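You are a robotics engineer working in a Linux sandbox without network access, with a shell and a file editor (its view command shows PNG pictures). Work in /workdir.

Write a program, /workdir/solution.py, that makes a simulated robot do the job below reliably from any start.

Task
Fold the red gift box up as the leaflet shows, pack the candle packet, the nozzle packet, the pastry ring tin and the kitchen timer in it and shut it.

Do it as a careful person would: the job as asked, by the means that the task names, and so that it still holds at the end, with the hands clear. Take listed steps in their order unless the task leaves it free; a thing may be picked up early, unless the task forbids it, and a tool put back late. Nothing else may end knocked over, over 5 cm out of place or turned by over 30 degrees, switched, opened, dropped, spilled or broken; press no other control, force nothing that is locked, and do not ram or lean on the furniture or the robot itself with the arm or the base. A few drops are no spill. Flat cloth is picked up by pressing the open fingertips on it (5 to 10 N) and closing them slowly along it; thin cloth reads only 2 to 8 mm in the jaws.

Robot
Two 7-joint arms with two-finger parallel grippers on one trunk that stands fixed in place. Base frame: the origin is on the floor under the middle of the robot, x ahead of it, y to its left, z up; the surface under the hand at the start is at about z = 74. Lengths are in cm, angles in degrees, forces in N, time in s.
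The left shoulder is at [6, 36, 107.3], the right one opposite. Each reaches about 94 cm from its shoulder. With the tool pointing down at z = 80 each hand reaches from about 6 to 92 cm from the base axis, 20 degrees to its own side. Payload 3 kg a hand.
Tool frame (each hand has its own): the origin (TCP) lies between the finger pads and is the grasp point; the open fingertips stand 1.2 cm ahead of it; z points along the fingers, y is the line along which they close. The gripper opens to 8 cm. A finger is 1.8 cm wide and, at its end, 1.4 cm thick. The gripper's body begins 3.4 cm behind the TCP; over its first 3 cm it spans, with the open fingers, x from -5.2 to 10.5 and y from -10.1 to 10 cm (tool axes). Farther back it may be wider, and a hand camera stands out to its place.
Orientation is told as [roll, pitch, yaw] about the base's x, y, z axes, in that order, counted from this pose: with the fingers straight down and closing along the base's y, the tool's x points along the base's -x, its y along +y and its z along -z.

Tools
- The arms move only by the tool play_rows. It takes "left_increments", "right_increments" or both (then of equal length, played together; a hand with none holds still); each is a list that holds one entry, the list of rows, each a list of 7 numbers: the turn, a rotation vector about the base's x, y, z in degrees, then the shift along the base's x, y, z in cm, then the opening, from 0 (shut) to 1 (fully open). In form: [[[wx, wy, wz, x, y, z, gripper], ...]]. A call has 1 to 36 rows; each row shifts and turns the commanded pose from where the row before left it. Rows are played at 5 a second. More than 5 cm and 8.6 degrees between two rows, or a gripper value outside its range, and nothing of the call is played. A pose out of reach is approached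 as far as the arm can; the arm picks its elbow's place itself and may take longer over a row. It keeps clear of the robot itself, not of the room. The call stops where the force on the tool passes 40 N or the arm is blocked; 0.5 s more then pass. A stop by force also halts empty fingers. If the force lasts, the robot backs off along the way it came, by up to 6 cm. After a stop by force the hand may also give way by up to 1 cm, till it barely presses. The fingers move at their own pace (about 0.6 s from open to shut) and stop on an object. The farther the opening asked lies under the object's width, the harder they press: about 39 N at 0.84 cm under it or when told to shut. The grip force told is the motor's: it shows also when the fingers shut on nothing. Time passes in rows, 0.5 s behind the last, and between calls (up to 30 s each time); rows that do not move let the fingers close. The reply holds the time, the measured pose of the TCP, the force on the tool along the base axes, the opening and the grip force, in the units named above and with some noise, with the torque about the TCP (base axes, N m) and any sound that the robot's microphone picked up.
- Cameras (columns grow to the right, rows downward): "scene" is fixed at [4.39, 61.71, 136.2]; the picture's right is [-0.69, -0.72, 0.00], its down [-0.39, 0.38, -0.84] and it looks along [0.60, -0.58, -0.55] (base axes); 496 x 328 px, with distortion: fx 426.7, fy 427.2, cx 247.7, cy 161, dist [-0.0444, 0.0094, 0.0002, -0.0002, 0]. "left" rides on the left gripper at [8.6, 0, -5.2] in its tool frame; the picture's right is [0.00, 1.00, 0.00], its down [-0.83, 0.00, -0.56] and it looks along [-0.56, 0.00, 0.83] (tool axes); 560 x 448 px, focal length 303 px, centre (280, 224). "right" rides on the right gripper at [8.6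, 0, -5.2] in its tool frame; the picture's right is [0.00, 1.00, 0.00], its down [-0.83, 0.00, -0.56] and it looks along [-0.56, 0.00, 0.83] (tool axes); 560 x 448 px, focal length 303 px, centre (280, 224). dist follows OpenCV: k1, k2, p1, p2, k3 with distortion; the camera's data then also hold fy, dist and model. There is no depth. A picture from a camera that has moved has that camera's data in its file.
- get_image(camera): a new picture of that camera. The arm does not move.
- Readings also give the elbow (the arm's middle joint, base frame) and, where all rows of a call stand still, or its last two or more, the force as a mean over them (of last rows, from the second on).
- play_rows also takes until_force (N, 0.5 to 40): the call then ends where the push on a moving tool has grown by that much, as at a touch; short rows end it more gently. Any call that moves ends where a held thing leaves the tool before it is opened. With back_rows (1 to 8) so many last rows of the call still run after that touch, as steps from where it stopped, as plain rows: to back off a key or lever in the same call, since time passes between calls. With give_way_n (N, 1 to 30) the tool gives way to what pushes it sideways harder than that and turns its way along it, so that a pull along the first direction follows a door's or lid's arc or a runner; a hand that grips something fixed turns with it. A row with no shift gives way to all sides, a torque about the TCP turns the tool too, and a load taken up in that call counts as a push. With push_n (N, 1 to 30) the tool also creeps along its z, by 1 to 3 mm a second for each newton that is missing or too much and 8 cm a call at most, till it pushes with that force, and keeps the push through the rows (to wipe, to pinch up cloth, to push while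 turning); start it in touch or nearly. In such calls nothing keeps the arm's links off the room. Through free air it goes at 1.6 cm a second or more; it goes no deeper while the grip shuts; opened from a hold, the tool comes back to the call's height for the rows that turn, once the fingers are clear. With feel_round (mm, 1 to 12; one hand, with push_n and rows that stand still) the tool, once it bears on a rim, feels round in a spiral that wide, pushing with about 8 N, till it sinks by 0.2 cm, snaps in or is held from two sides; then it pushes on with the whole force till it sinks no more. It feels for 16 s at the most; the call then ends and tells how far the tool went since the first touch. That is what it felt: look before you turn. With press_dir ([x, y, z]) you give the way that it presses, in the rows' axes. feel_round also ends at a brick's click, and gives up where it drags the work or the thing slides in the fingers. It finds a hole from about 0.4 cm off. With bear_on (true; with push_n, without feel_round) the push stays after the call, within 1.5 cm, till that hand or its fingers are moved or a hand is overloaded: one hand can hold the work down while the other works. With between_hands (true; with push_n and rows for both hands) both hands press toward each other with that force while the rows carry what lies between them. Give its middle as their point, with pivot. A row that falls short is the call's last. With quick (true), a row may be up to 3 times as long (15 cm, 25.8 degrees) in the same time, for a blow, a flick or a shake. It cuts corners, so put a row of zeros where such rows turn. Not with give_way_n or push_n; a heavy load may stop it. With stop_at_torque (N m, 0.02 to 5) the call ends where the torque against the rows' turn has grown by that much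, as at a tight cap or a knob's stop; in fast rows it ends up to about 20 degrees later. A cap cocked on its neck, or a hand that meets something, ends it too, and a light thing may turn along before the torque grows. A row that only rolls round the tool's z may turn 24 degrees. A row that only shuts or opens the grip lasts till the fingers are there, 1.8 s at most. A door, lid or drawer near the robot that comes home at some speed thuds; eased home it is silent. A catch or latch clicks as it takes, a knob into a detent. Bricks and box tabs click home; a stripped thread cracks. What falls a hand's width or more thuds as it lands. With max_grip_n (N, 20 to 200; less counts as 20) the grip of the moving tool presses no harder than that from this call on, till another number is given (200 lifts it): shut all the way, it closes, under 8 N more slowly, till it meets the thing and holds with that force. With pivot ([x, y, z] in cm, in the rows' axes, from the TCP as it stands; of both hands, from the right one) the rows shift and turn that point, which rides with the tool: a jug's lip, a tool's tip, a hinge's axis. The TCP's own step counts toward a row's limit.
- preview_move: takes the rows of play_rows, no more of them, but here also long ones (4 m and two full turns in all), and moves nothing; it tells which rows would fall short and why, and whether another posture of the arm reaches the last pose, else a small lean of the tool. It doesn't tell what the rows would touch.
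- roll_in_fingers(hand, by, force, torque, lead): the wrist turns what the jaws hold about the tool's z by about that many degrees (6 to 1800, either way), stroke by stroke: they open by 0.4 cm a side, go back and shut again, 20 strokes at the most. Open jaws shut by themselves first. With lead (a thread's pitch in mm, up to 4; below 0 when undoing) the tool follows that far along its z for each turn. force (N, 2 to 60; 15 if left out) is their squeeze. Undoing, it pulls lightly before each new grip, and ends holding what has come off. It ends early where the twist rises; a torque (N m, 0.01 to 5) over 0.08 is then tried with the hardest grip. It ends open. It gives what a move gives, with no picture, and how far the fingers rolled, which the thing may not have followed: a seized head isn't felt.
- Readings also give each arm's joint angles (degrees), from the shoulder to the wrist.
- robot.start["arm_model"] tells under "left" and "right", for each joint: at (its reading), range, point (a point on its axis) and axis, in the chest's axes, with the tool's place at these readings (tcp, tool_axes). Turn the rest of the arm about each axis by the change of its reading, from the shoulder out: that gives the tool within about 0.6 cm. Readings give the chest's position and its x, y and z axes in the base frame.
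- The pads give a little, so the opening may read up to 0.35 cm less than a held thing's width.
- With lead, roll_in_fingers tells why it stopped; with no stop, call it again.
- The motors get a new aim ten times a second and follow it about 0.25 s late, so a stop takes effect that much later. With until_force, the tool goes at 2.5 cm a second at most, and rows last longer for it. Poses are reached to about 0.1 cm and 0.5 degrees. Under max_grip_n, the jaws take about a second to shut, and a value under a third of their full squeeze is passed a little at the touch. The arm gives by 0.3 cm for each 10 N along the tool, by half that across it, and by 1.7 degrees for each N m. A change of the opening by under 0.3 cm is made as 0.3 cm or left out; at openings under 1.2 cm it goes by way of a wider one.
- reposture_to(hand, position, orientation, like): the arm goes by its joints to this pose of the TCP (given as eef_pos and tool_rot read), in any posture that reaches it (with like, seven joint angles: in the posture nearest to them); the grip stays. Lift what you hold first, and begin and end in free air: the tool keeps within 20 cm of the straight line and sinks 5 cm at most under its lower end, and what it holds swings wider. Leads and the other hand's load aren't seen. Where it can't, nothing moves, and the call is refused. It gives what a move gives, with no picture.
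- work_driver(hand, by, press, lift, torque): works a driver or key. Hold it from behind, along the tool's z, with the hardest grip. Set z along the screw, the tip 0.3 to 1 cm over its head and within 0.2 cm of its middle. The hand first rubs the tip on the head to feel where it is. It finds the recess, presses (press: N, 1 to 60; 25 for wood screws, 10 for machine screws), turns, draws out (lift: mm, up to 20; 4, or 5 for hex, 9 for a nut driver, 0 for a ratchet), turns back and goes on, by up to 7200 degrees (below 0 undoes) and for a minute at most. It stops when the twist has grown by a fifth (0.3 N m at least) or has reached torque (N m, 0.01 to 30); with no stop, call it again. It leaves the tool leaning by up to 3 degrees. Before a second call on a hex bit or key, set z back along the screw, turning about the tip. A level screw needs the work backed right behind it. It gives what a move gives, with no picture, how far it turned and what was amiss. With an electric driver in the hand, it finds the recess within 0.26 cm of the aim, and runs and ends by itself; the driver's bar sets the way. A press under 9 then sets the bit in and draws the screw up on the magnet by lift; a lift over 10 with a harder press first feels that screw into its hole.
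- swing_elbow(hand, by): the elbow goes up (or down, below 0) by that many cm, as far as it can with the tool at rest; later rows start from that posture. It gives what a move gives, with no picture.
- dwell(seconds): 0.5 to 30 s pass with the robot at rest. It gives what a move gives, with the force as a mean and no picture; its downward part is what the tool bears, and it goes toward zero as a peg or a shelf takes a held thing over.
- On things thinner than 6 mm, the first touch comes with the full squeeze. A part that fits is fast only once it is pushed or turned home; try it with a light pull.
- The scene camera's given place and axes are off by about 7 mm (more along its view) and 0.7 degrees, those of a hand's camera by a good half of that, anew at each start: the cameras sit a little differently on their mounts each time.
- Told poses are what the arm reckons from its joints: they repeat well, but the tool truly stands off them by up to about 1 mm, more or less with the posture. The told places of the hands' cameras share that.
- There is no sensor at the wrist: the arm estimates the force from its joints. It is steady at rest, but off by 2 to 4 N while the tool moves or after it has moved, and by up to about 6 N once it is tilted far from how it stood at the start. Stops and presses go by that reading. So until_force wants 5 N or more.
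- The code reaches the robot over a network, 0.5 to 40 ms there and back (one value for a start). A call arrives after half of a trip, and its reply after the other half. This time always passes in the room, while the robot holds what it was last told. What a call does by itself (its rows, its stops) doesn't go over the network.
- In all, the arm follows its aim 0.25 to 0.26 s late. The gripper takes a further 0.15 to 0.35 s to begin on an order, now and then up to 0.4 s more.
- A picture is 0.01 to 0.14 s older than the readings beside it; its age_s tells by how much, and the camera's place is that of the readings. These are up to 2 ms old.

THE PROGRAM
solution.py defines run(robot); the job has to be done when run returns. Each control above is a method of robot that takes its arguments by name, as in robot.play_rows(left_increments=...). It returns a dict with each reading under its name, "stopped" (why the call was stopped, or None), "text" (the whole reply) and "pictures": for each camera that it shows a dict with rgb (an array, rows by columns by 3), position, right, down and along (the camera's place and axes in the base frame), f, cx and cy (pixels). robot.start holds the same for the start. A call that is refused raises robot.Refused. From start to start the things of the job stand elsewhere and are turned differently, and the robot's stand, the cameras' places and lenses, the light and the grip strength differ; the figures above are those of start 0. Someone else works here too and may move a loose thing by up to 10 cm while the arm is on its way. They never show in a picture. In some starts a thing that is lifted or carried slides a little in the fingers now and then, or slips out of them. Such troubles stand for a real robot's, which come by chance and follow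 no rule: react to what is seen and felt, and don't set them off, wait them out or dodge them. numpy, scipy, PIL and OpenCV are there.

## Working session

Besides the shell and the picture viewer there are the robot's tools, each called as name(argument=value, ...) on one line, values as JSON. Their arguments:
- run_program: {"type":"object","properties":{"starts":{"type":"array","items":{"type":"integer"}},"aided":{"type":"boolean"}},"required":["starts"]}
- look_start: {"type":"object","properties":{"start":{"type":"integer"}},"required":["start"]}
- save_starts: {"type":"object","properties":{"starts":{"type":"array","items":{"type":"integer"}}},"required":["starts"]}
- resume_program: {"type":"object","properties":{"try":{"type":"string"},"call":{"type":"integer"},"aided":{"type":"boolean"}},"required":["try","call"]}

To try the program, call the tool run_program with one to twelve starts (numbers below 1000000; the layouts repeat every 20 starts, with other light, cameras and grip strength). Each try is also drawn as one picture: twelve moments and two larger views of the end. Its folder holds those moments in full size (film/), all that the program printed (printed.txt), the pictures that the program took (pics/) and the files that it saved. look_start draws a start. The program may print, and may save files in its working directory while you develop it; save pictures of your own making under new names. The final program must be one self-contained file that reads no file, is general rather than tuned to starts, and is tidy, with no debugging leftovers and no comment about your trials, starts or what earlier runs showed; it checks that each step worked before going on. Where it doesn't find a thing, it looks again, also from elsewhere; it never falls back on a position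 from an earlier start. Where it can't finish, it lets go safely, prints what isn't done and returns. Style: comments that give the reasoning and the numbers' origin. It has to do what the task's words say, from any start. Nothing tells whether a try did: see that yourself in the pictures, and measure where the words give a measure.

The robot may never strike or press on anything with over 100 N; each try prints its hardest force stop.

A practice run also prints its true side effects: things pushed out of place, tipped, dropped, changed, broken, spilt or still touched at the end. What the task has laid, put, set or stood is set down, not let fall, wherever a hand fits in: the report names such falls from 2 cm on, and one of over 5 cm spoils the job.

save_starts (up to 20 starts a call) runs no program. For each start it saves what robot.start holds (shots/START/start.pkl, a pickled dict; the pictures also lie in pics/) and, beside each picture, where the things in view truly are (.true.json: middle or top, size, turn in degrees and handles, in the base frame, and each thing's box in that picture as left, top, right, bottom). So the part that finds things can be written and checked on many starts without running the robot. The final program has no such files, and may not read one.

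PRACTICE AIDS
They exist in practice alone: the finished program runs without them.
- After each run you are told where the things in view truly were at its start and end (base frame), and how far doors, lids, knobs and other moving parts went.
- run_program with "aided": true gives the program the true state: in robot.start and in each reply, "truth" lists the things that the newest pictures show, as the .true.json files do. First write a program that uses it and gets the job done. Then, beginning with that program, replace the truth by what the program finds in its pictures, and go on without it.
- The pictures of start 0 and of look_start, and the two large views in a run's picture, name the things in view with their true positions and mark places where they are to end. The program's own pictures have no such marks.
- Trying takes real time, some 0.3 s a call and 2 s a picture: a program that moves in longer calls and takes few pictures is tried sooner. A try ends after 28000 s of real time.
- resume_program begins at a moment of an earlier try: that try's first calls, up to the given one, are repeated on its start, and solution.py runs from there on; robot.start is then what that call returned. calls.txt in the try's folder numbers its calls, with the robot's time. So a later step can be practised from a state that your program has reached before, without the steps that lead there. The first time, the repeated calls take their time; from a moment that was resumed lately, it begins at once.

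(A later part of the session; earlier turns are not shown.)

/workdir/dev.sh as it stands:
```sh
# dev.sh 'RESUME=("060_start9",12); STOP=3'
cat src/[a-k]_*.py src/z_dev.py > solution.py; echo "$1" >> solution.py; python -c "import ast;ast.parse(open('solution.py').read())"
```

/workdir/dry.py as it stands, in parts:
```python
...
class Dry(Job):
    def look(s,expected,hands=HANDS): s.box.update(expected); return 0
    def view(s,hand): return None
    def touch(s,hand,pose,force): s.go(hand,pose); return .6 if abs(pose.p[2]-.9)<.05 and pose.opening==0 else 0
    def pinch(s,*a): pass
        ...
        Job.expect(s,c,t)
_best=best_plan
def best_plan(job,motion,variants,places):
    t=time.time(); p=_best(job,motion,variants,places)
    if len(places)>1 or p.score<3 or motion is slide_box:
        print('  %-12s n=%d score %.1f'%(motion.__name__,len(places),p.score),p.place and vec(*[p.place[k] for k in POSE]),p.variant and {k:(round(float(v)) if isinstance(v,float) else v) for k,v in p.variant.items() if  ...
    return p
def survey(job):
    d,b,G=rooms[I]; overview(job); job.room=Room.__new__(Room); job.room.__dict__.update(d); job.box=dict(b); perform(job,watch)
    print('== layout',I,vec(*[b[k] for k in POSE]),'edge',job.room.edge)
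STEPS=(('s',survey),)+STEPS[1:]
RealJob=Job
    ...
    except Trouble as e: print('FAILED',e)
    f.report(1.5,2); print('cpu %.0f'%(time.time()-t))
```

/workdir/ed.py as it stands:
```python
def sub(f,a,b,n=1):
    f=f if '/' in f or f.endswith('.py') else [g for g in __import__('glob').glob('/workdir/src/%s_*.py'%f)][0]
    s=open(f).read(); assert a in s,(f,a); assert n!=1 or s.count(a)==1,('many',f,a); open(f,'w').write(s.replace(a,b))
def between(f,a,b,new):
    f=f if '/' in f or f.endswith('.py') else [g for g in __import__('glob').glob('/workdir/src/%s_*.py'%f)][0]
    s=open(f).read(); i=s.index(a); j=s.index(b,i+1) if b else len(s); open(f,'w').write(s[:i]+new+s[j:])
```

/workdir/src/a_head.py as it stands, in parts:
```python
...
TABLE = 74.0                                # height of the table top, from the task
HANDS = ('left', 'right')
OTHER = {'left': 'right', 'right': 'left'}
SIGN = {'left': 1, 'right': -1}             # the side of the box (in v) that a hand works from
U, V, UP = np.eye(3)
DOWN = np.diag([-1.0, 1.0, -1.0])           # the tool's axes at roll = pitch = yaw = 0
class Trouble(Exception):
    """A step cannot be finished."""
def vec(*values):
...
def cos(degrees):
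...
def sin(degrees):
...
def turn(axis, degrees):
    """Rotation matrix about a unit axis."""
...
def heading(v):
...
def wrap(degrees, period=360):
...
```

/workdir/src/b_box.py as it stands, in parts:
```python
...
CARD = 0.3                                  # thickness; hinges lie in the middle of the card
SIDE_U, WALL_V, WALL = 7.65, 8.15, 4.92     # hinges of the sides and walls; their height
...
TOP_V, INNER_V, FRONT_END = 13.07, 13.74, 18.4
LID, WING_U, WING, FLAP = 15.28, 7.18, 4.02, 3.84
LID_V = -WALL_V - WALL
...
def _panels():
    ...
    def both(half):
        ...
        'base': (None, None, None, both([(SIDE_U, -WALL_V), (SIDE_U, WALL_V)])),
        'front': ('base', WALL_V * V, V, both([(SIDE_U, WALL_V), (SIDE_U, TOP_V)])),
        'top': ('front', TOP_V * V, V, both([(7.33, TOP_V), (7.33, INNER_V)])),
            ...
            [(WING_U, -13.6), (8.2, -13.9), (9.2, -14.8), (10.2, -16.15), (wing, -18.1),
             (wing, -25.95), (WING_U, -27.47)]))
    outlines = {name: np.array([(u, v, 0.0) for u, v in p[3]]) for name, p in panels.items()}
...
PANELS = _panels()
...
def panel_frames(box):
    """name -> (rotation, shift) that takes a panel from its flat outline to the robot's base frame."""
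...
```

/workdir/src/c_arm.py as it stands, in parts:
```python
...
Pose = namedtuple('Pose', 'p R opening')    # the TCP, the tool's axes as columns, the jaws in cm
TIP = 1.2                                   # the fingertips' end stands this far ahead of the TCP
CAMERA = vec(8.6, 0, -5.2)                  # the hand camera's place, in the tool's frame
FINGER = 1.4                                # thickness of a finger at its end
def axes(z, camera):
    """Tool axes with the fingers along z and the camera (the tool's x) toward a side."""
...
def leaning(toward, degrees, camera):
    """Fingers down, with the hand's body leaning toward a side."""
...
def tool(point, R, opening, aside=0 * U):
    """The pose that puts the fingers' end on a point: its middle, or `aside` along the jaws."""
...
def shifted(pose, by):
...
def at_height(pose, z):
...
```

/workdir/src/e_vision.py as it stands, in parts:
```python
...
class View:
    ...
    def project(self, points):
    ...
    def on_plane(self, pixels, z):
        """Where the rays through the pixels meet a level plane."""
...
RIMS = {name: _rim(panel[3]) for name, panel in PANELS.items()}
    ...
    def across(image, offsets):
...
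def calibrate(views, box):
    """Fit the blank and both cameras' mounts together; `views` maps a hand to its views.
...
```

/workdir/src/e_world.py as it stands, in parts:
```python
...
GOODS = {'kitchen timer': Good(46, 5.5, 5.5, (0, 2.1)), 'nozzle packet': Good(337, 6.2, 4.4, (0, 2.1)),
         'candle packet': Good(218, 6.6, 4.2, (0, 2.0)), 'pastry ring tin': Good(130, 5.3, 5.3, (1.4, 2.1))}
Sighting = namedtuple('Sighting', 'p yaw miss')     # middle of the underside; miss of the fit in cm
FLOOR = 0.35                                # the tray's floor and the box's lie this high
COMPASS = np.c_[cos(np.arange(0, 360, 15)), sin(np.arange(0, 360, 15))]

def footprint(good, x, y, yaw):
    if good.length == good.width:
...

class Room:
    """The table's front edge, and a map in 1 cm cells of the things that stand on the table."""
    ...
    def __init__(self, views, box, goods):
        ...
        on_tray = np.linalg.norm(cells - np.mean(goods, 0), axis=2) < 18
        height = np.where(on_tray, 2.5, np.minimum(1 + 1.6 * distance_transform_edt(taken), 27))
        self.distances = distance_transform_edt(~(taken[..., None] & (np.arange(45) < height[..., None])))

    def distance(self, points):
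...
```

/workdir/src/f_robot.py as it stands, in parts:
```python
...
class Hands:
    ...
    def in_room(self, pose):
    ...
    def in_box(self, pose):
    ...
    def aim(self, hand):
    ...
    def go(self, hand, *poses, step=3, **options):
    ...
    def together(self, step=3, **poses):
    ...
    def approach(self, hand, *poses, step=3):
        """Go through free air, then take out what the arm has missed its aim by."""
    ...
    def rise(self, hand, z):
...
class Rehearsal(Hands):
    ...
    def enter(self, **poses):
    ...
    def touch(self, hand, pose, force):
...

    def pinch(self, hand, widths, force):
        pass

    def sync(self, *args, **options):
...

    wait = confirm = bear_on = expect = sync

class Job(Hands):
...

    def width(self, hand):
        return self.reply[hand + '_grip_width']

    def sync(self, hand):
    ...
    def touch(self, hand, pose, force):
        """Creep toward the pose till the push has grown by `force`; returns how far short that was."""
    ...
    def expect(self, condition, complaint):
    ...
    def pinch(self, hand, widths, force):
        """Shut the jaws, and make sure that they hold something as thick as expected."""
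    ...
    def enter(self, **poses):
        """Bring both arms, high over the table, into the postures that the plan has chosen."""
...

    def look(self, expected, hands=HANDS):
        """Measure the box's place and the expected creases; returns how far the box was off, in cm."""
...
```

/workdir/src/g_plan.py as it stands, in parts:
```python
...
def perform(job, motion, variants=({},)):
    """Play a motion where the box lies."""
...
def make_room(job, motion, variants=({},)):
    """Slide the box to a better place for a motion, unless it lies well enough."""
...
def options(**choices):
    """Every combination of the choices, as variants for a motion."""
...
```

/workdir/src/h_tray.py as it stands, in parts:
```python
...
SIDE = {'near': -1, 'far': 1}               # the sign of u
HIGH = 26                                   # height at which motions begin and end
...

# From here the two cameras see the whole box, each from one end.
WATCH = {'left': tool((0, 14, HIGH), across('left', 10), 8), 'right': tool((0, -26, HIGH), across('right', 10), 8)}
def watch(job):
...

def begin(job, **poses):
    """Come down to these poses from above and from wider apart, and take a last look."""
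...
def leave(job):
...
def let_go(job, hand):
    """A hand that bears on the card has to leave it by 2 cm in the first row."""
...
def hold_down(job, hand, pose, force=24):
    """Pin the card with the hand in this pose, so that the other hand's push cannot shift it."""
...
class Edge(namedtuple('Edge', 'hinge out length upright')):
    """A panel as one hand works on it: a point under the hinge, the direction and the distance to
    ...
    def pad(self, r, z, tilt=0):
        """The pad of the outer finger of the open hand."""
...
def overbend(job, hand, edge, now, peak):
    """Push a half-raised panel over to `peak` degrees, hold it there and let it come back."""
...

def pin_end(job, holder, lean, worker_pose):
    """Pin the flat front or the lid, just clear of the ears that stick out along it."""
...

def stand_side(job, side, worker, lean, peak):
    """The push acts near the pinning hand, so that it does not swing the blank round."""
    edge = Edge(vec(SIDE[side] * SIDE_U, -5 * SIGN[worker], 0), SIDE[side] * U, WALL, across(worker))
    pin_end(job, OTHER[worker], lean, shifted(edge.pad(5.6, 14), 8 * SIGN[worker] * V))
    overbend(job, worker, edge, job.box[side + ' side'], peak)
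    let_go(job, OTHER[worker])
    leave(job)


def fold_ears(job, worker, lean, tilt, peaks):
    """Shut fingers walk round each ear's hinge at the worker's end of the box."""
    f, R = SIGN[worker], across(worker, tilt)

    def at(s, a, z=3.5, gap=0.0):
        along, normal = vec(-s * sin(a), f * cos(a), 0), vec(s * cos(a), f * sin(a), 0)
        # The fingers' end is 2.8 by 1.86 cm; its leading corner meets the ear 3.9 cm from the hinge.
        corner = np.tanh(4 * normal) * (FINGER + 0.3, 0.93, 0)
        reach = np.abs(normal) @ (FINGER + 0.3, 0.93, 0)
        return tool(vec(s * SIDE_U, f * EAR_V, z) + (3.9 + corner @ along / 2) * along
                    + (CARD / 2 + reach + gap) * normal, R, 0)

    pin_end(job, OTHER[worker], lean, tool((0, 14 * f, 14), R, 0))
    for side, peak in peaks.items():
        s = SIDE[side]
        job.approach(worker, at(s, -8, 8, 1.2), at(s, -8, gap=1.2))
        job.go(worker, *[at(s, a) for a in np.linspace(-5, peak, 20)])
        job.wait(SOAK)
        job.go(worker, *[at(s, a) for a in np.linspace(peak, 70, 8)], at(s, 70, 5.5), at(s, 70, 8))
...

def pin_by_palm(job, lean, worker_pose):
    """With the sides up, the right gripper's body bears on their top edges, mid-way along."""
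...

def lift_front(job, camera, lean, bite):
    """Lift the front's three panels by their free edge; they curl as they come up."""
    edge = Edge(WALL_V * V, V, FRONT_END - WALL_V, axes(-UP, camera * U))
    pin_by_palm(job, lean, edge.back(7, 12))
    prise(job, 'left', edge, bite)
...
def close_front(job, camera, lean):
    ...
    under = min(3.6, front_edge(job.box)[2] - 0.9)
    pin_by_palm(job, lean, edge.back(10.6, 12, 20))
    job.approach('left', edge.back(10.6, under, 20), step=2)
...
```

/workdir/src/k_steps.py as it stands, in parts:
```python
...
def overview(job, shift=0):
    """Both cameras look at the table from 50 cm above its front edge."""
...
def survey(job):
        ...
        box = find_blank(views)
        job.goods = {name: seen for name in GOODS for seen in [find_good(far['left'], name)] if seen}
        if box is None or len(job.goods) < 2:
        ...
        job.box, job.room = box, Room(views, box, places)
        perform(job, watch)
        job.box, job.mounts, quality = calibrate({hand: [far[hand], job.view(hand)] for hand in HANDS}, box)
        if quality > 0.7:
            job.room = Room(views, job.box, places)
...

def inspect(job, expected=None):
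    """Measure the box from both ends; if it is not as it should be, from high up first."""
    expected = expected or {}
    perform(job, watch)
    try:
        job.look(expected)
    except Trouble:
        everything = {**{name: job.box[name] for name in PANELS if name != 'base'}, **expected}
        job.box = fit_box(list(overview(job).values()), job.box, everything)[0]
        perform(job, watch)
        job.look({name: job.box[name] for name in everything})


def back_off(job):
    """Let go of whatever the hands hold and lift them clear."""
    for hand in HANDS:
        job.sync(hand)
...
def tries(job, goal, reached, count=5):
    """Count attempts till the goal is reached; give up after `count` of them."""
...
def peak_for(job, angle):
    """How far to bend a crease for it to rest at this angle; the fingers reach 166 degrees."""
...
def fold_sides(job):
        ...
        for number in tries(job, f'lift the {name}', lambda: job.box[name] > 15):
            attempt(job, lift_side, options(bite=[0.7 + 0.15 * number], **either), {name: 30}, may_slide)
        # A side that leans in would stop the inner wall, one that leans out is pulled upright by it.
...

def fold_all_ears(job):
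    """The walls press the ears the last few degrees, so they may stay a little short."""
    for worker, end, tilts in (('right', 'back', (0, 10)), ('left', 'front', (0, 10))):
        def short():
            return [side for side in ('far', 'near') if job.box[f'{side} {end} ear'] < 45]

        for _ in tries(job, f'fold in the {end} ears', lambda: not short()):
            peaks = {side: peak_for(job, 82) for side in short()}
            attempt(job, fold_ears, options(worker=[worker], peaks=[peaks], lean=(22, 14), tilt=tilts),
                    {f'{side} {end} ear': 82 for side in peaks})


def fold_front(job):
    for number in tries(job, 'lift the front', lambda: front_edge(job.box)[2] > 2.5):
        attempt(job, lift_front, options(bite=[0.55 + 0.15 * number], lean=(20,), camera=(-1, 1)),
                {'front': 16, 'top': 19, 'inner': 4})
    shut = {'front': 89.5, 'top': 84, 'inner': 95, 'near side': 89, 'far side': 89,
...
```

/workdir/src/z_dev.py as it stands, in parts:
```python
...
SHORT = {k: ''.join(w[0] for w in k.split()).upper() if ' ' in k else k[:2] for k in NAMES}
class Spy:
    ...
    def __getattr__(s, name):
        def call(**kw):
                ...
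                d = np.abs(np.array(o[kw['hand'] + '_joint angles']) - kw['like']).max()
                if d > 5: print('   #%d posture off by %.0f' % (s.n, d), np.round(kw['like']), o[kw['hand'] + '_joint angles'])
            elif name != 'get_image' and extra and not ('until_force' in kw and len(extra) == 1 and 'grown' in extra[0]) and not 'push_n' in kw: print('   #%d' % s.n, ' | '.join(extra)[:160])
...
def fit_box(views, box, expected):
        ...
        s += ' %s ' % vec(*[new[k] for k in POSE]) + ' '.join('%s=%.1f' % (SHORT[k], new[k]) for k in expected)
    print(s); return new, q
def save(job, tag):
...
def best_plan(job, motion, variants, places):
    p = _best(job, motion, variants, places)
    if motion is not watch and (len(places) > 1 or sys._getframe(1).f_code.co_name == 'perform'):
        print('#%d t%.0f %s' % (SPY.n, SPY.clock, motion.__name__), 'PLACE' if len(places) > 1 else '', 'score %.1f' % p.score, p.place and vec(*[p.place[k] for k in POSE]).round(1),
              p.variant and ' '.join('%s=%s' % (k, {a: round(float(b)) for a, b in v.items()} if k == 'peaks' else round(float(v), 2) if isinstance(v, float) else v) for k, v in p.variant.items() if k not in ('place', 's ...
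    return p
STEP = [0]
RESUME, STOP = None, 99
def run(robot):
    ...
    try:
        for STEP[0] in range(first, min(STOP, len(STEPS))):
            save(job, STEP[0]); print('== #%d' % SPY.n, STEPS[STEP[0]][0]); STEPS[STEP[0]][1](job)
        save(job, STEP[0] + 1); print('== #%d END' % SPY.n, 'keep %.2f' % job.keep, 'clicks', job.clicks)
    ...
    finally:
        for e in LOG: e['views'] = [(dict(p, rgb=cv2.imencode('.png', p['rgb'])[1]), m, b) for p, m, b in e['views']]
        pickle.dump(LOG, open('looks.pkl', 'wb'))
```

```bash
cd /workdir && python - <<'E'
from ed import *
sub('b',"both([(SIDE_U, WALL_V), (SIDE_U, TOP_V)])","both([(7.73, WALL_V), (7.73, TOP_V)])")
sub('b',"(wing, -25.95), (WING_U, -27.47)","(wing, -26.05), (WING_U, -27.58)")
sub('b',"LID, WING_U, WING, FLAP = 15.28, 7.18, 4.02, 3.84","LID, WING_U, WING, FLAP = 15.28, 7.18, 4.05, 3.84")
between('f','    def look(self','XXXX' and None,'''    def look(self, expected):
        """Measure the box's place and the creases that are expected to have changed."""
        views = [self.view(hand) for hand in HANDS]
        box, quality = fit_box(views, self.box, expected)
        self.expect(quality > 0.7, 'the box does not look as expected')
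        if box['front'] < 45:
            box.update({name: ear_angle(views, box, name) for name in expected
                        if name.endswith(' ear') and box[name] > 45})
        self.box = box

    def confirm(self, *hands):
        """A last look before a contact, since someone may have moved the box meanwhile."""
        box, quality = fit_box([self.view(hand) for hand in hands], self.box, {})
        off = np.hypot(box['x'] - self.box['x'], box['y'] - self.box['y']) + abs(box['yaw'] - self.box['yaw']) / 6
        # Views from so near and askew show too little of the box to fit as well as the others.
        self.expect(off < 1.2 and quality > 0.2, 'the box has been moved')
''')
between('h','# From here the two cameras','def begin(','''def watch(job, right):
    """The left camera looks along the box; the right one from the lid's end or from a side."""
    job.enter(left=tool((0, 14, HIGH), across('left', 10), 8), right=right)


END_VIEW = tool((0, -26, HIGH), across('right', 10), 8)
SIDE_VIEWS = [tool((s * u, -13, HIGH), leaning(s * U, lean, s * U), 8) for u, lean in ((15, 6), (9, 0)) for s in (-1, 1)]


def close_up(job):
    """Both cameras low over the flat blank."""
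    poses = {hand: tool((-3, v, 13), DOWN, 8) for hand, v in zip(HANDS, (11, -21))}
    job.enter(**{hand: at_height(pose, HIGH) for hand, pose in poses.items()})
    job.together(**{hand: [pose] for hand, pose in poses.items()})


''')
between('h','def pin_end(','def fold_ears(','''def stand_side(job, side, worker, lean, peak):
    """The other hand pins the flat front or the lid, just clear of the ears that stick out along it.

    The push acts near that hand, so that it does not swing the blank round.
    """
    holder = OTHER[worker]
    edge = Edge(vec(SIDE[side] * SIDE_U, 5 * SIGN[holder], 0), SIDE[side] * U, WALL, across(worker))
    pin = tool((0, 16.2 * SIGN[holder], CARD), across(holder, lean), 8)
    begin(job, **{holder: shifted(pin, 12 * UP), worker: shifted(edge.pad(5.6, 14), 8 * SIGN[worker] * V)})
    hold_down(job, holder, pin)
    overbend(job, worker, edge, job.box[side + ' side'], peak)
    let_go(job, holder)
    leave(job)


def pin_by_palm(job, holder, lean, worker_pose, v=2.6):
    """With the sides up, the gripper's body bears on their top edges and steadies them too."""
    outward = SIGN[holder] * V
    # The body begins 4.6 cm above the fingers' end and is 2.4 cm thick there.
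    height = WALL + CARD / 2 - 4.6 * cos(lean) + 1.2 * sin(lean)
    palm = tool(v * outward + height * UP, across(holder, lean), 0)
    begin(job, **{holder: shifted(palm, 12 * UP + 4 * outward), OTHER[holder]: worker_pose})
    job.go(holder, shifted(palm, 6 * UP))
    hold_down(job, holder, palm, 22)


''')
sub('h',"    pin_end(job, OTHER[worker], lean, tool((0, 14 * f, 14), R, 0))\n","    pin_by_palm(job, OTHER[worker], lean, tool((0, 14 * f, 14), R, 0), v=3.6)\n")
between('h','def pin_by_palm(job, lean, worker_pose):','def lift_front(','')
sub('h',"pin_by_palm(job, lean, edge.back(7, 12))","pin_by_palm(job, 'right', lean, edge.back(7, 12))")
sub('h',"pin_by_palm(job, lean, edge.back(10.6, 12, 20))","pin_by_palm(job, 'right', lean, edge.back(10.6, 12, 20))")
between('k','        perform(job, watch)\n        job.box, job.mounts','        if quality > 0.7','''        seen = {hand: [far[hand]] for hand in HANDS}
        for motion, variants in ((close_up, [{}]), (watch, options(right=[END_VIEW]))):
            with suppress(Trouble):
                perform(job, motion, variants)
                for hand in HANDS:
                    seen[hand].append(job.view(hand))
                leave(job)
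        job.box, job.mounts, quality = calibrate(seen, box)
''')
between('k','def inspect(','def back_off','''def inspect(job, expected=None):
    """Measure the box with both cameras; if it is not as it should be, from high up first."""
    expected = expected or {}
    lid_is_up = max(job.box['back'], expected.get('back', 0)) > 8
    viewpoints = options(right=SIDE_VIEWS * lid_is_up + [END_VIEW, shifted(END_VIEW, 8 * V)])
    try:
        perform(job, watch, viewpoints)
        job.look(expected)
    except Trouble:
        everything = {**{name: job.box[name] for name in PANELS if name != 'base'}, **expected}
        job.box = fit_box(list(overview(job).values()), job.box, everything)[0]
        perform(job, watch, viewpoints)
        job.look({name: job.box[name] for name in everything})


''')
between('k','def fold_all_ears','def fold_front','''def fold_all_ears(job):
    """The front wall presses its ears the last degrees; short back ears would push the lid open."""
    for worker, end, target in (('right', 'back', 82), ('left', 'front', 77)):
        def short():
            return [side for side in ('far', 'near') if job.box[f'{side} {end} ear'] < target - 12]

        for number in tries(job, f'fold in the {end} ears', lambda: not short()):
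            peaks = {side: peak_for(job, target + 4 * number) for side in short()}
            expected = {name: job.box[name] for name in ('near side', 'far side')}
            attempt(job, fold_ears, options(worker=[worker], peaks=[peaks], lean=(20, 26), tilt=(0, 10)),
                    {**expected, **{f'{side} {end} ear': target for side in peaks}})


''')
sub('k',"bite=[0.55 + 0.15 * number]","bite=[0.7 + 0.15 * number]")
sub('k',"{'front': 16, 'top': 19, 'inner': 4}","{'front': 22, 'top': 10, 'inner': 5}")
# goods
between('/workdir/src/e_world.py','Sighting = ','FLOOR =','''Sighting = namedtuple('Sighting', 'p R miss')       # middle of the underside, axes, the fit's miss in cm
''')
between('/workdir/src/e_world.py','def footprint','class Room','''def footprint(name, p, R, z=0.0):
    """A good's outline at a height above its underside."""
    good = GOODS[name]
    corners = np.array([(1, 1), (-1, 1), (-1, -1), (1, -1)])
    outline = (COMPASS if good.length == good.width else corners) * (good.length / 2, good.width / 2)
    return np.c_[outline, np.full(len(outline), z)] @ R.T + p


def outline_misses(view, extent, name, p, R):
    """By how many cm a good would reach past its patch in the picture, in each direction."""
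    corners = np.vstack([footprint(name, p, R, z) for z in GOODS[name].coloured])
    return ((view.project(corners) @ COMPASS.T).max(0) - extent) * ((p - view.place) @ view.axes[:, 2]) / view.focus


def patches(view, name):
    """For each patch of the good's colour and about its size: its place and its extent in pixels."""
    hue, saturation, value = cv2.cvtColor(view.rgb, cv2.COLOR_RGB2HSV).transpose(2, 0, 1)
    mask = ((np.abs(wrap(hue - GOODS[name].hue)) < 13) & (saturation > 0.3) & (value > 30)).astype(np.uint8)
    mask = cv2.morphologyEx(cv2.medianBlur(mask, 3), cv2.MORPH_CLOSE, np.ones((5, 5), np.uint8))
    for contour in cv2.findContours(mask, cv2.RETR_EXTERNAL, cv2.CHAIN_APPROX_NONE)[0]:
        pixels = contour[:, 0].astype(float)
        middle = view.on_plane(pixels.mean(0), TABLE + 1.4)
        if 2.5 < np.ptp(pixels, axis=0).max() * ((middle - view.place) @ view.axes[:, 2]) / view.focus < 12:
            yield middle, (pixels @ COMPASS.T).max(0) + 0.5


def fit_good(name, outlines, middle, flat):
    """The pose that fits the good to its extent in each view: lying flat, or raised and tilted."""
    def pose(x):
        x = np.r_[x, 0, 0, 0]
        return vec(x[0], x[1], TABLE + FLOOR + x[3]), turn(U, x[4]) @ turn(V, x[5]) @ turn(UP, x[2])

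    def misses(x):
        return np.concatenate([outline_misses(view, extent, name, *pose(x)) for view, extent in outlines]
                              + [x[3:] * (0.1, 0.01, 0.01)[:len(x) - 3]])

    yaws = (0, 45, 90, 135) if GOODS[name].length > GOODS[name].width else (0,)
    fits = [least_squares(misses, (*middle[:2], yaw, *(() if flat else (1, 0, 0))), x_scale='jac') for yaw in yaws]
    best = min(fits, key=lambda fit: fit.cost)
    return Sighting(*pose(best.x), np.sqrt(np.mean(best.fun ** 2)))


def find_good(views, name):
    """The good, as the patches of its colour that are most like it show it; None if there are none."""
    found = []
    for choice in product(*(patches(view, name) for view in views)):
        if np.ptp([middle for middle, _ in choice], axis=0).max() < 5:
            outlines = [(view, extent) for view, (_, extent) in zip(views, choice)]
            found.append(fit_good(name, outlines, choice[0][0], flat=True))
            # Two views from different places show whether it lies on top of something.
            if len(views) > 1:
                raised = fit_good(name, outlines, choice[0][0], flat=False)
                if raised.p[2] > TABLE + FLOOR + 0.6 and raised.miss < 0.7 * found[-1].miss:
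                    found[-1] = raised
    return min((seen for seen in found if seen.miss < 0.9), key=lambda seen: seen.miss, default=None)


''')
sub('k',"find_good(far['left'], name)","find_good([far['left']], name)")
sub('/workdir/src/e_world.py',"""        height = np.where(on_tray, 2.5, np.minimum(1 + 1.6 * distance_transform_edt(taken), 27))
        self.distances = distance_transform_edt(~(taken[..., None] & (np.arange(45) < height[..., None])))
""","""        self.heights = taken * np.where(on_tray, 2.5, np.minimum(1 + 1.6 * distance_transform_edt(taken), 27))
        self.mind(0)

    def mind(self, height):
        \"\"\"Keep clear of the things that are higher than this.\"\"\"
        heights = np.where(self.heights > height, self.heights, 0)
        self.distances = distance_transform_edt(np.arange(45) >= heights[..., None])
""")
E
cat > src/j_pack.py <<'E'


# ---------------------------------------------------------------------------------------------
# Packing
# ---------------------------------------------------------------------------------------------
# Where each good is set down (u, v), and the v at which it ends.  The fingers need 2 cm before and
# behind a good, so the front row is set down short and pushed forward.  All goods stay 1 cm off
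# the sides and the front, where the lid's wings and flap go in.
BERTHS = {'kitchen timer': (-3.6, 1.2, 3.5), 'nozzle packet': (3.3, 1.7, 4.1),
          'candle packet': (-3.1, -3.35, -3.35), 'pastry ring tin': (3.7, -2.8, -2.8)}
GRIP_Z = 0.9                                # above a good's underside, the fingers miss the tray's rim


def vantage(job, place, height):
    """The left camera at a height over a place in the room, looking almost straight down."""
    R = leaning(U, 22, -U)
    return job.in_box(Pose(vec(*place[:2], TABLE + height) - R @ CAMERA, R, 8))


def hover(job, pose):
    job.enter(left=at_height(pose, max(20, pose.p[2])))
    job.go('left', pose)


def locate(job, name):
    """Measure a good from near by; where it is not at its last place, look over the table first."""
    middle = vec(job.box['x'], job.box['y'], TABLE)
    last = job.goods[name].p if name in job.goods else middle + 38 * V
    for spot in (None, last, middle, middle + 25 * V, middle + 45 * V - 10 * U, middle + 25 * V + 15 * U):
        if spot is not None:
            perform(job, hover, options(pose=[vantage(job, spot - back * U, 45) for back in (8, 16, 0)]))
            view = job.view('left')
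            found = {other: find_good([view], other) for other in GOODS}
            job.goods.update({other: seen for other, seen in found.items() if seen})
            if found[name] is None:
                continue
            last = found[name].p
        views = []
        perform(job, hover, options(pose=[vantage(job, last - 2 * U - 3.5 * V, 26)]))
        for side in (-3.5, 3.5):
            job.go('left', vantage(job, last - 2 * U + side * V, 26))
            views.append(job.view('left'))
        seen = find_good(views, name)
        if seen and seen.miss < 0.45 and np.linalg.norm((seen.p - last)[:2]) < 5:
            job.goods[name] = seen
            return seen
    raise Trouble(f'the {name} is not to be found')


def grips(job, name):
    """Ways to take a good, with those first that leave the fingers the most room."""
    good, seen = GOODS[name], job.goods[name]
    frames = panel_frames(job.box)
    things = [RIMS[panel][0] @ R.T + t for panel, (R, t) in frames.items()]
    for other in job.goods.keys() - {name}:
        rim = footprint(other, *job.goods[other][:2], 2)
        things += list(np.linspace(rim, np.roll(rim, 1, 0), 8))
    things = np.vstack(things)
    things = things[things[:, 2] > seen.p[2] + GRIP_Z]
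    choices = []
    for spin, slack in product((0, 180) if good.length > good.width else range(0, 360, 15), (2, 0.7)):
        R = seen.R @ turn(UP, spin) @ DOWN
        grip = tool(seen.p + GRIP_Z * seen.R[:, 2], R, good.width + slack)
        x, y = np.abs((things - grip.p) @ R[:, :2]).T
        # Distance of each thing from the fingers' section, 1.8 cm wide and 2 cm thick at that height.
        room = np.hypot(np.maximum(x - 0.9, 0), np.maximum(np.abs(y - grip.opening / 2 - 1) - 1, 0)).min()
        choices.append((min(room, 0.8) + slack / 10 - R[0, 0] / 10, job.in_box(grip)))
    return [grip for _, grip in sorted(choices, key=lambda choice: -choice[0])[:6]]


def carry(job, name, grip, camera):
    """Take a good and set it down at its berth.  It stays as low as the things below allow."""
    good, back = GOODS[name], -grip.R[:, 2]
    berth = tool((*BERTHS[name][:2], FLOOR + GRIP_Z), axes(-UP, camera * U), 0)
    job.enter(left=at_height(grip, 20))
    job.go('left', shifted(grip, 7 * back))
    job.confirm_good(name)
    job.approach('left', shifted(grip, 2.2 * back))
    job.expect(job.touch('left', grip, 8) < 0.5, f'the fingers do not get round the {name}')
    job.pinch('left', (good.width - 0.6, good.width + 0.3), 20)
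    shut = grip._replace(opening=0)
    way = [shifted(shut, 3 * UP)]
    distance = np.linalg.norm(grip.p[:2])
    if distance > 16:                       # the front wall's corner, a good and a finger make 16 cm
        way.append(berth._replace(p=way[0].p * (16 / distance, 16 / distance, 1)))
    over_wall = berth.p[2] + WALL + 0.8
    job.go('left', *way, at_height(way[-1], over_wall), at_height(berth, over_wall), shifted(berth, 2.8 * UP), step=2.5)
    job.sync('left')
    job.touch('left', shifted(berth, -0.4 * UP), 6)
    job.grip('left', job.width('left') + 0.7)
    job.rise('left', 16)


def push_forward(job, name, start, camera):
    """The back of the shut fingers pushes a good of the front row up to its place."""
    def behind(v, z):
        return tool((start[0], v - GOODS[name].width / 2, z), axes(-UP, camera * U), 0, FINGER * V)

    end = BERTHS[name][2]
    job.enter(left=behind(start[1] - 0.6, 19))
    job.approach('left', behind(start[1] - 0.6, 3))
    job.expect(job.touch('left', behind(start[1] - 0.6, 1.2), 8) < 0.5, f'there is no room behind the {name}')
    job.go('left', behind(end, 1.2), behind(end - 0.4, 1.2), behind(end - 0.4, 6), step=0.7)
    job.rise('left', 16)


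def pack(job, name):
    """Set a good down in the box, also if it slips on the way, and see that it lies at its berth."""
    u, v, end = BERTHS[name]
    set_down = False
    for _ in range(12):
        seen = locate(job, name)
        (at_u, at_v, z), R, _ = job.in_box(Pose(seen.p, seen.R, 0))
        askew = abs(wrap(heading(R[:, 0]), 180)) if GOODS[name].length > GOODS[name].width else 0
        in_lane = set_down and z < FLOOR + 0.3 and abs(at_u - u) < 0.6 and askew < 12 and v - 0.8 < at_v < end + 0.8
        if in_lane and at_v > end - 0.8:
            return
        try:
            if in_lane:
                perform(job, push_forward, options(name=[name], start=[(at_u, at_v)], camera=(-1, 1)))
            else:
                set_down = False
                perform(job, carry, options(name=[name], grip=grips(job, name), camera=(-1, 1)))
                set_down = True
                job.goods[name] = seen._replace(p=job.in_room(Pose(vec(u, v, FLOOR), DOWN, 0)).p)
        except Trouble as trouble:
            print(f'packing the {name}: {trouble}')
            job.sync('left')
            if job.aims['left'].opening == 0 and job.width('left') > 3:
                job.touch('left', at_height(job.aim('left'), GRIP_Z + TIP), 6)
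            back_off(job)
            inspect(job)
    raise Trouble(f'could not pack the {name}')


def pack_goods(job):
    """The box is slid to where it can be shut while it is still empty."""
    make_room(job, shut_lid)
    job.room.mind(3)
    for name in BERTHS:
        pack(job, name)
    job.room.mind(0)
    inspect(job)
E
python - <<'E'
from ed import *
sub('f',"""    def pinch(self, hand, widths, force):
        pass
""","""    def width(self, hand):
        return 0.0
""")
sub('f',"wait = confirm = bear_on = expect = sync","wait = confirm = confirm_good = bear_on = pinch = expect = sync")
open('/workdir/src/f_robot.py','a').write('''
    def confirm_good(self, name):
        seen, before = find_good([self.view('left')], name), self.goods[name]
        if before.p[2] == TABLE + FLOOR:
            self.expect(seen and np.linalg.norm(seen.p - before.p) < 0.9, f'the {name} has been moved')
''')
sub('src/z_dev.py',"if k not in ('place', 'seen')","if k not in ('place', 'seen', 'grip', 'start')")
sub('src/z_dev.py',"if motion is not watch and (","if motion not in (watch, hover) and (")
sub('src/z_dev.py',"STEP = [0]\n",'''GLOG = []
_find_good = find_good
def find_good(views, name):
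    s = _find_good(views, name); T = SPY.T.get(name); who = sys._getframe(1).f_code.co_name
    GLOG.append(dict(n=SPY.n, name=name, views=[v.args for v in views], truth=T))
    if len(views) > 1 or who == 'confirm_good':
        print('  #%d %s %s' % (SPY.n, who[:7], name[:6]), 'NONE' if s is None else 'miss %.2f' % s.miss + (' err %s yaw %.0f tilt %.0f/%s' % (s.p + s.R[:, 2] * 1.05 - T['centre'], wrap(heading(s.R[:, 0]) - T['yaw'], 180) * ('packet' in name), np.degrees(np.arccos(s.R[2, 2])), T.get('tilt')) if T else '') + ' at %s' % JOB[0].in_box(Pose(s.p, s.R, 0)).p)
    return s
_pack = pack
def pack(job, name):
    if name in SKIP: return
    save(job, STEP[0]); _pack(job, name)
_ear = ear_angle
def ear_angle(views, box, name):
    a = _ear(views, box, name); print('      ', SHORT[name], a); return a
STEP, JOB, SKIP = [0], [None], ()
''')
sub('src/z_dev.py',"    try:\n        for STEP[0]","    JOB[0] = job\n    try:\n        for STEP[0]")
sub('src/z_dev.py',"        for e in LOG: e['views']","        for e in LOG + GLOG: e['views']")
sub('src/z_dev.py',"        pickle.dump(LOG, open('looks.pkl', 'wb'))","        pickle.dump(LOG, open('looks.pkl', 'wb')); pickle.dump(GLOG, open('goods.pkl', 'wb'))")
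sub('src/z_dev.py',"    print(s); return new, q","    if who != 'perform' and not (sys._getframe(1).f_code.co_name == 'confirm' and T and max(abs(new[k] - T[k]) for k in 'xy') < .4 and q > .4): print(s)\n    return new, q")
sub('src/z_dev.py',"if d > 5:","if d > 10:")
sub('dry.py',"    def view(s,hand): return None","    def view(s,hand): return None\n    def confirm(s,*a): pass")
sub('dry.py',"def look(s,expected,hands=HANDS): s.box.update(expected); return 0","def look(s,expected): s.box.update(expected)")
sub('dry.py',"job.box=dict(b); perform(job,watch)","job.box=dict(b); perform(job,close_up); leave(job); inspect(job)")
sub('dry.py',"STEPS=(('s',survey),)+STEPS[1:]","STEPS=(('s',survey),)+STEPS[1:6]+(('p',lambda job: make_room(job,shut_lid)),)+STEPS[7:]")
sub('dry.py',"if len(places)>1 or p.score<3 or motion is slide_box:","if motion is watch and p.variant and len(variants)>2: SV.append([i for i,v in enumerate(variants) if v is p.variant][0])\n    if len(places)>1 or p.score<3 or motion is slide_box:")
sub('dry.py',"_best=best_plan","_best=best_plan; SV=[]")
sub('dry.py',"print('cpu %.0f'%(time.time()-t))","print('cpu %.0f'%(time.time()-t),SV); SV.clear()")
sub('dry.py',"if k not in('place','peaks','bite','peak')","if k not in('place','peaks','bite','peak','right')")
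E
(timeout 280 python dry.py 0 1 2 3 4 5 6 > /tmp/d1.txt 2>&1 & timeout 280 python dry.py 7 8 9 11 13 17 18 > /tmp/d2.txt 2>&1; wait); cat /tmp/d1.txt /tmp/d2.txt | grep -v "score 4\|n=1 score 0.0\|^calls" | cut -c1-150
```

```text
== layout 0 [ 69.3 -14.2  -0.2] edge 45.0
cpu 23 [0, 0, 0, 1, 0, 0, 0]
== layout 1 [ 47.2 -21.    0.3] edge 30.0
cpu 15 [1, 2, 1, 2, 1, 2]
== layout 2 [ 60.6 -11.3 -15. ] edge 40.0
  lift_front   n=1 score 2.8 [ 55. -10.   0.] {'lean': 20, 'camera': -1} 0.2s
cpu 13 [0, 0, 1, 0, 0, 0]
== layout 3 [ 58.8 -26.4 -28. ] edge 40.0
  stand_side   n=1 score 2.6 [ 58.8 -26.4 -28. ] {'side': 'near', 'lean': 14, 'worker': 'right'} 0.2s
  shut_lid     n=1 score 2.8 [ 58. -18. -15.] {} 0.1s
cpu 26 [0, 0, 0, 1, 0, 0, 0, 0, 0]
== layout 4 [ 47.5 -12.8 -12.1] edge 35.0
  lift_front   n=1 score 2.1 [ 47.5 -12.8 -12.1] {'lean': 20, 'camera': -1} 0.1s
  stand_wings  n=1 score 2.3 [ 50. -14. -15.] {'tilt': 13} 0.1s
  shut_lid     n=1 score 2.1 [ 50. -14.   0.] {} 0.1s
cpu 55 [1, 0, 0, 1, 1, 2, 2, 1, 2, 2]
== layout 5 [ 52.9 -16.   15.1] edge 40.0
cpu 14 [0, 0, 0, 0, 0, 0, 0]
== layout 6 [ 57.9 -25.5 -24.2] edge 45.0
cpu 16 [0, 0, 2, 1, 2, 1, 0]
== layout 7 [ 51.1 -19.2 -29. ] edge 35.0
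  fold_ears    n=1 score 2.6 [ 51.1 -19.2 -29. ] {'worker': 'left', 'lean': 20, 'tilt': 0} 0.2s
cpu 14 [1, 2, 2, 1, 2, 1, 2]
== layout 8 [ 50.4 -20.3  28.4] edge 30.0
      route e left arm 1.1 perform
  stand_side   n=1 score 2.9 [ 50.4 -20.3  28.4] {'side': 'near', 'lean': 22, 'worker': 'left'} 0.2s
  stand_side   n=1 score 2.9 [ 50.4 -20.3  28.4] {'side': 'near', 'lean': 22, 'worker': 'left'} 0.2s
cpu 44 [0, 0, 1, 1, 2, 2, 1, 2]
== layout 9 [ 51.3 -20.3  -4.9] edge 40.0
  twist_tab    n=1 score 2.8 [ 51.3 -20.3  -4.9] {'name': 'near wing', 'lean': 64, 'camera': 1, 'holder_camera': -1} 0.2s
cpu 7 [1, 2, 1, 2, 1, 2]
== layout 11 [ 55.  -35.5  10.5] edge 35.0
      route  right arm 0.8 twist_tab
  shut_lid     n=1 score 2.2 [ 44. -26.   0.] {} 0.1s
cpu 18 [0, 2, 2, 2, 1, 2, 1, 1, 2, 2]
== layout 13 [ 58.  -27.4  31.3] edge 45.0
  lift_side    n=1 score 2.7 [ 58.  -27.4  31.3] {'side': 'far', 'lean': 22, 'worker': 'left'} 0.2s
  shut_lid     n=1 score 2.0 [ 54. -18.   0.] {} 0.1s
cpu 30 [0, 0, 2, 1, 2, 1, 0, 0]
== layout 17 [ 52.1 -30.1 -14.4] edge 40.0
      route  right arm 0.5 twist_tab
      route  right arm 0.8 twist_tab
cpu 17 [1, 1, 2, 1, 2, 2, 1, 2]
== layout 18 [ 43.3 -17.1  -0.2] edge 30.0
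  lift_front   n=1 score 1.9 [ 51. -18.   0.] {'lean': 20, 'camera': -1} 0.1s
  shut_lid     n=1 score 2.2 [ 51. -22.   0.] {} 0.1s
cpu 17 [2, 2, 1, 2, 1, 2, 2]
```

```bash
cd /workdir && ls && wc -l src/*.py
```

```text
build.sh
dev.sh
diag.py
dry.py
ed.py
ex
fake.py
lay.py
mk.sh
mont.py
off.py
off1.py
off2.py
pics
runs
scan.py
shots
solution.py
src
start0
t.py
tools.py
v
   55 src/a_head.py
   74 src/b_box.py
  128 src/c_arm.py
  226 src/e_vision.py
  127 src/e_world.py
  232 src/f_robot.py
  110 src/g_plan.py
  272 src/h_tray.py
  162 src/i_lid.py
  143 src/j_pack.py
  178 src/k_steps.py
  101 src/z_dev.py
 1808 total
```

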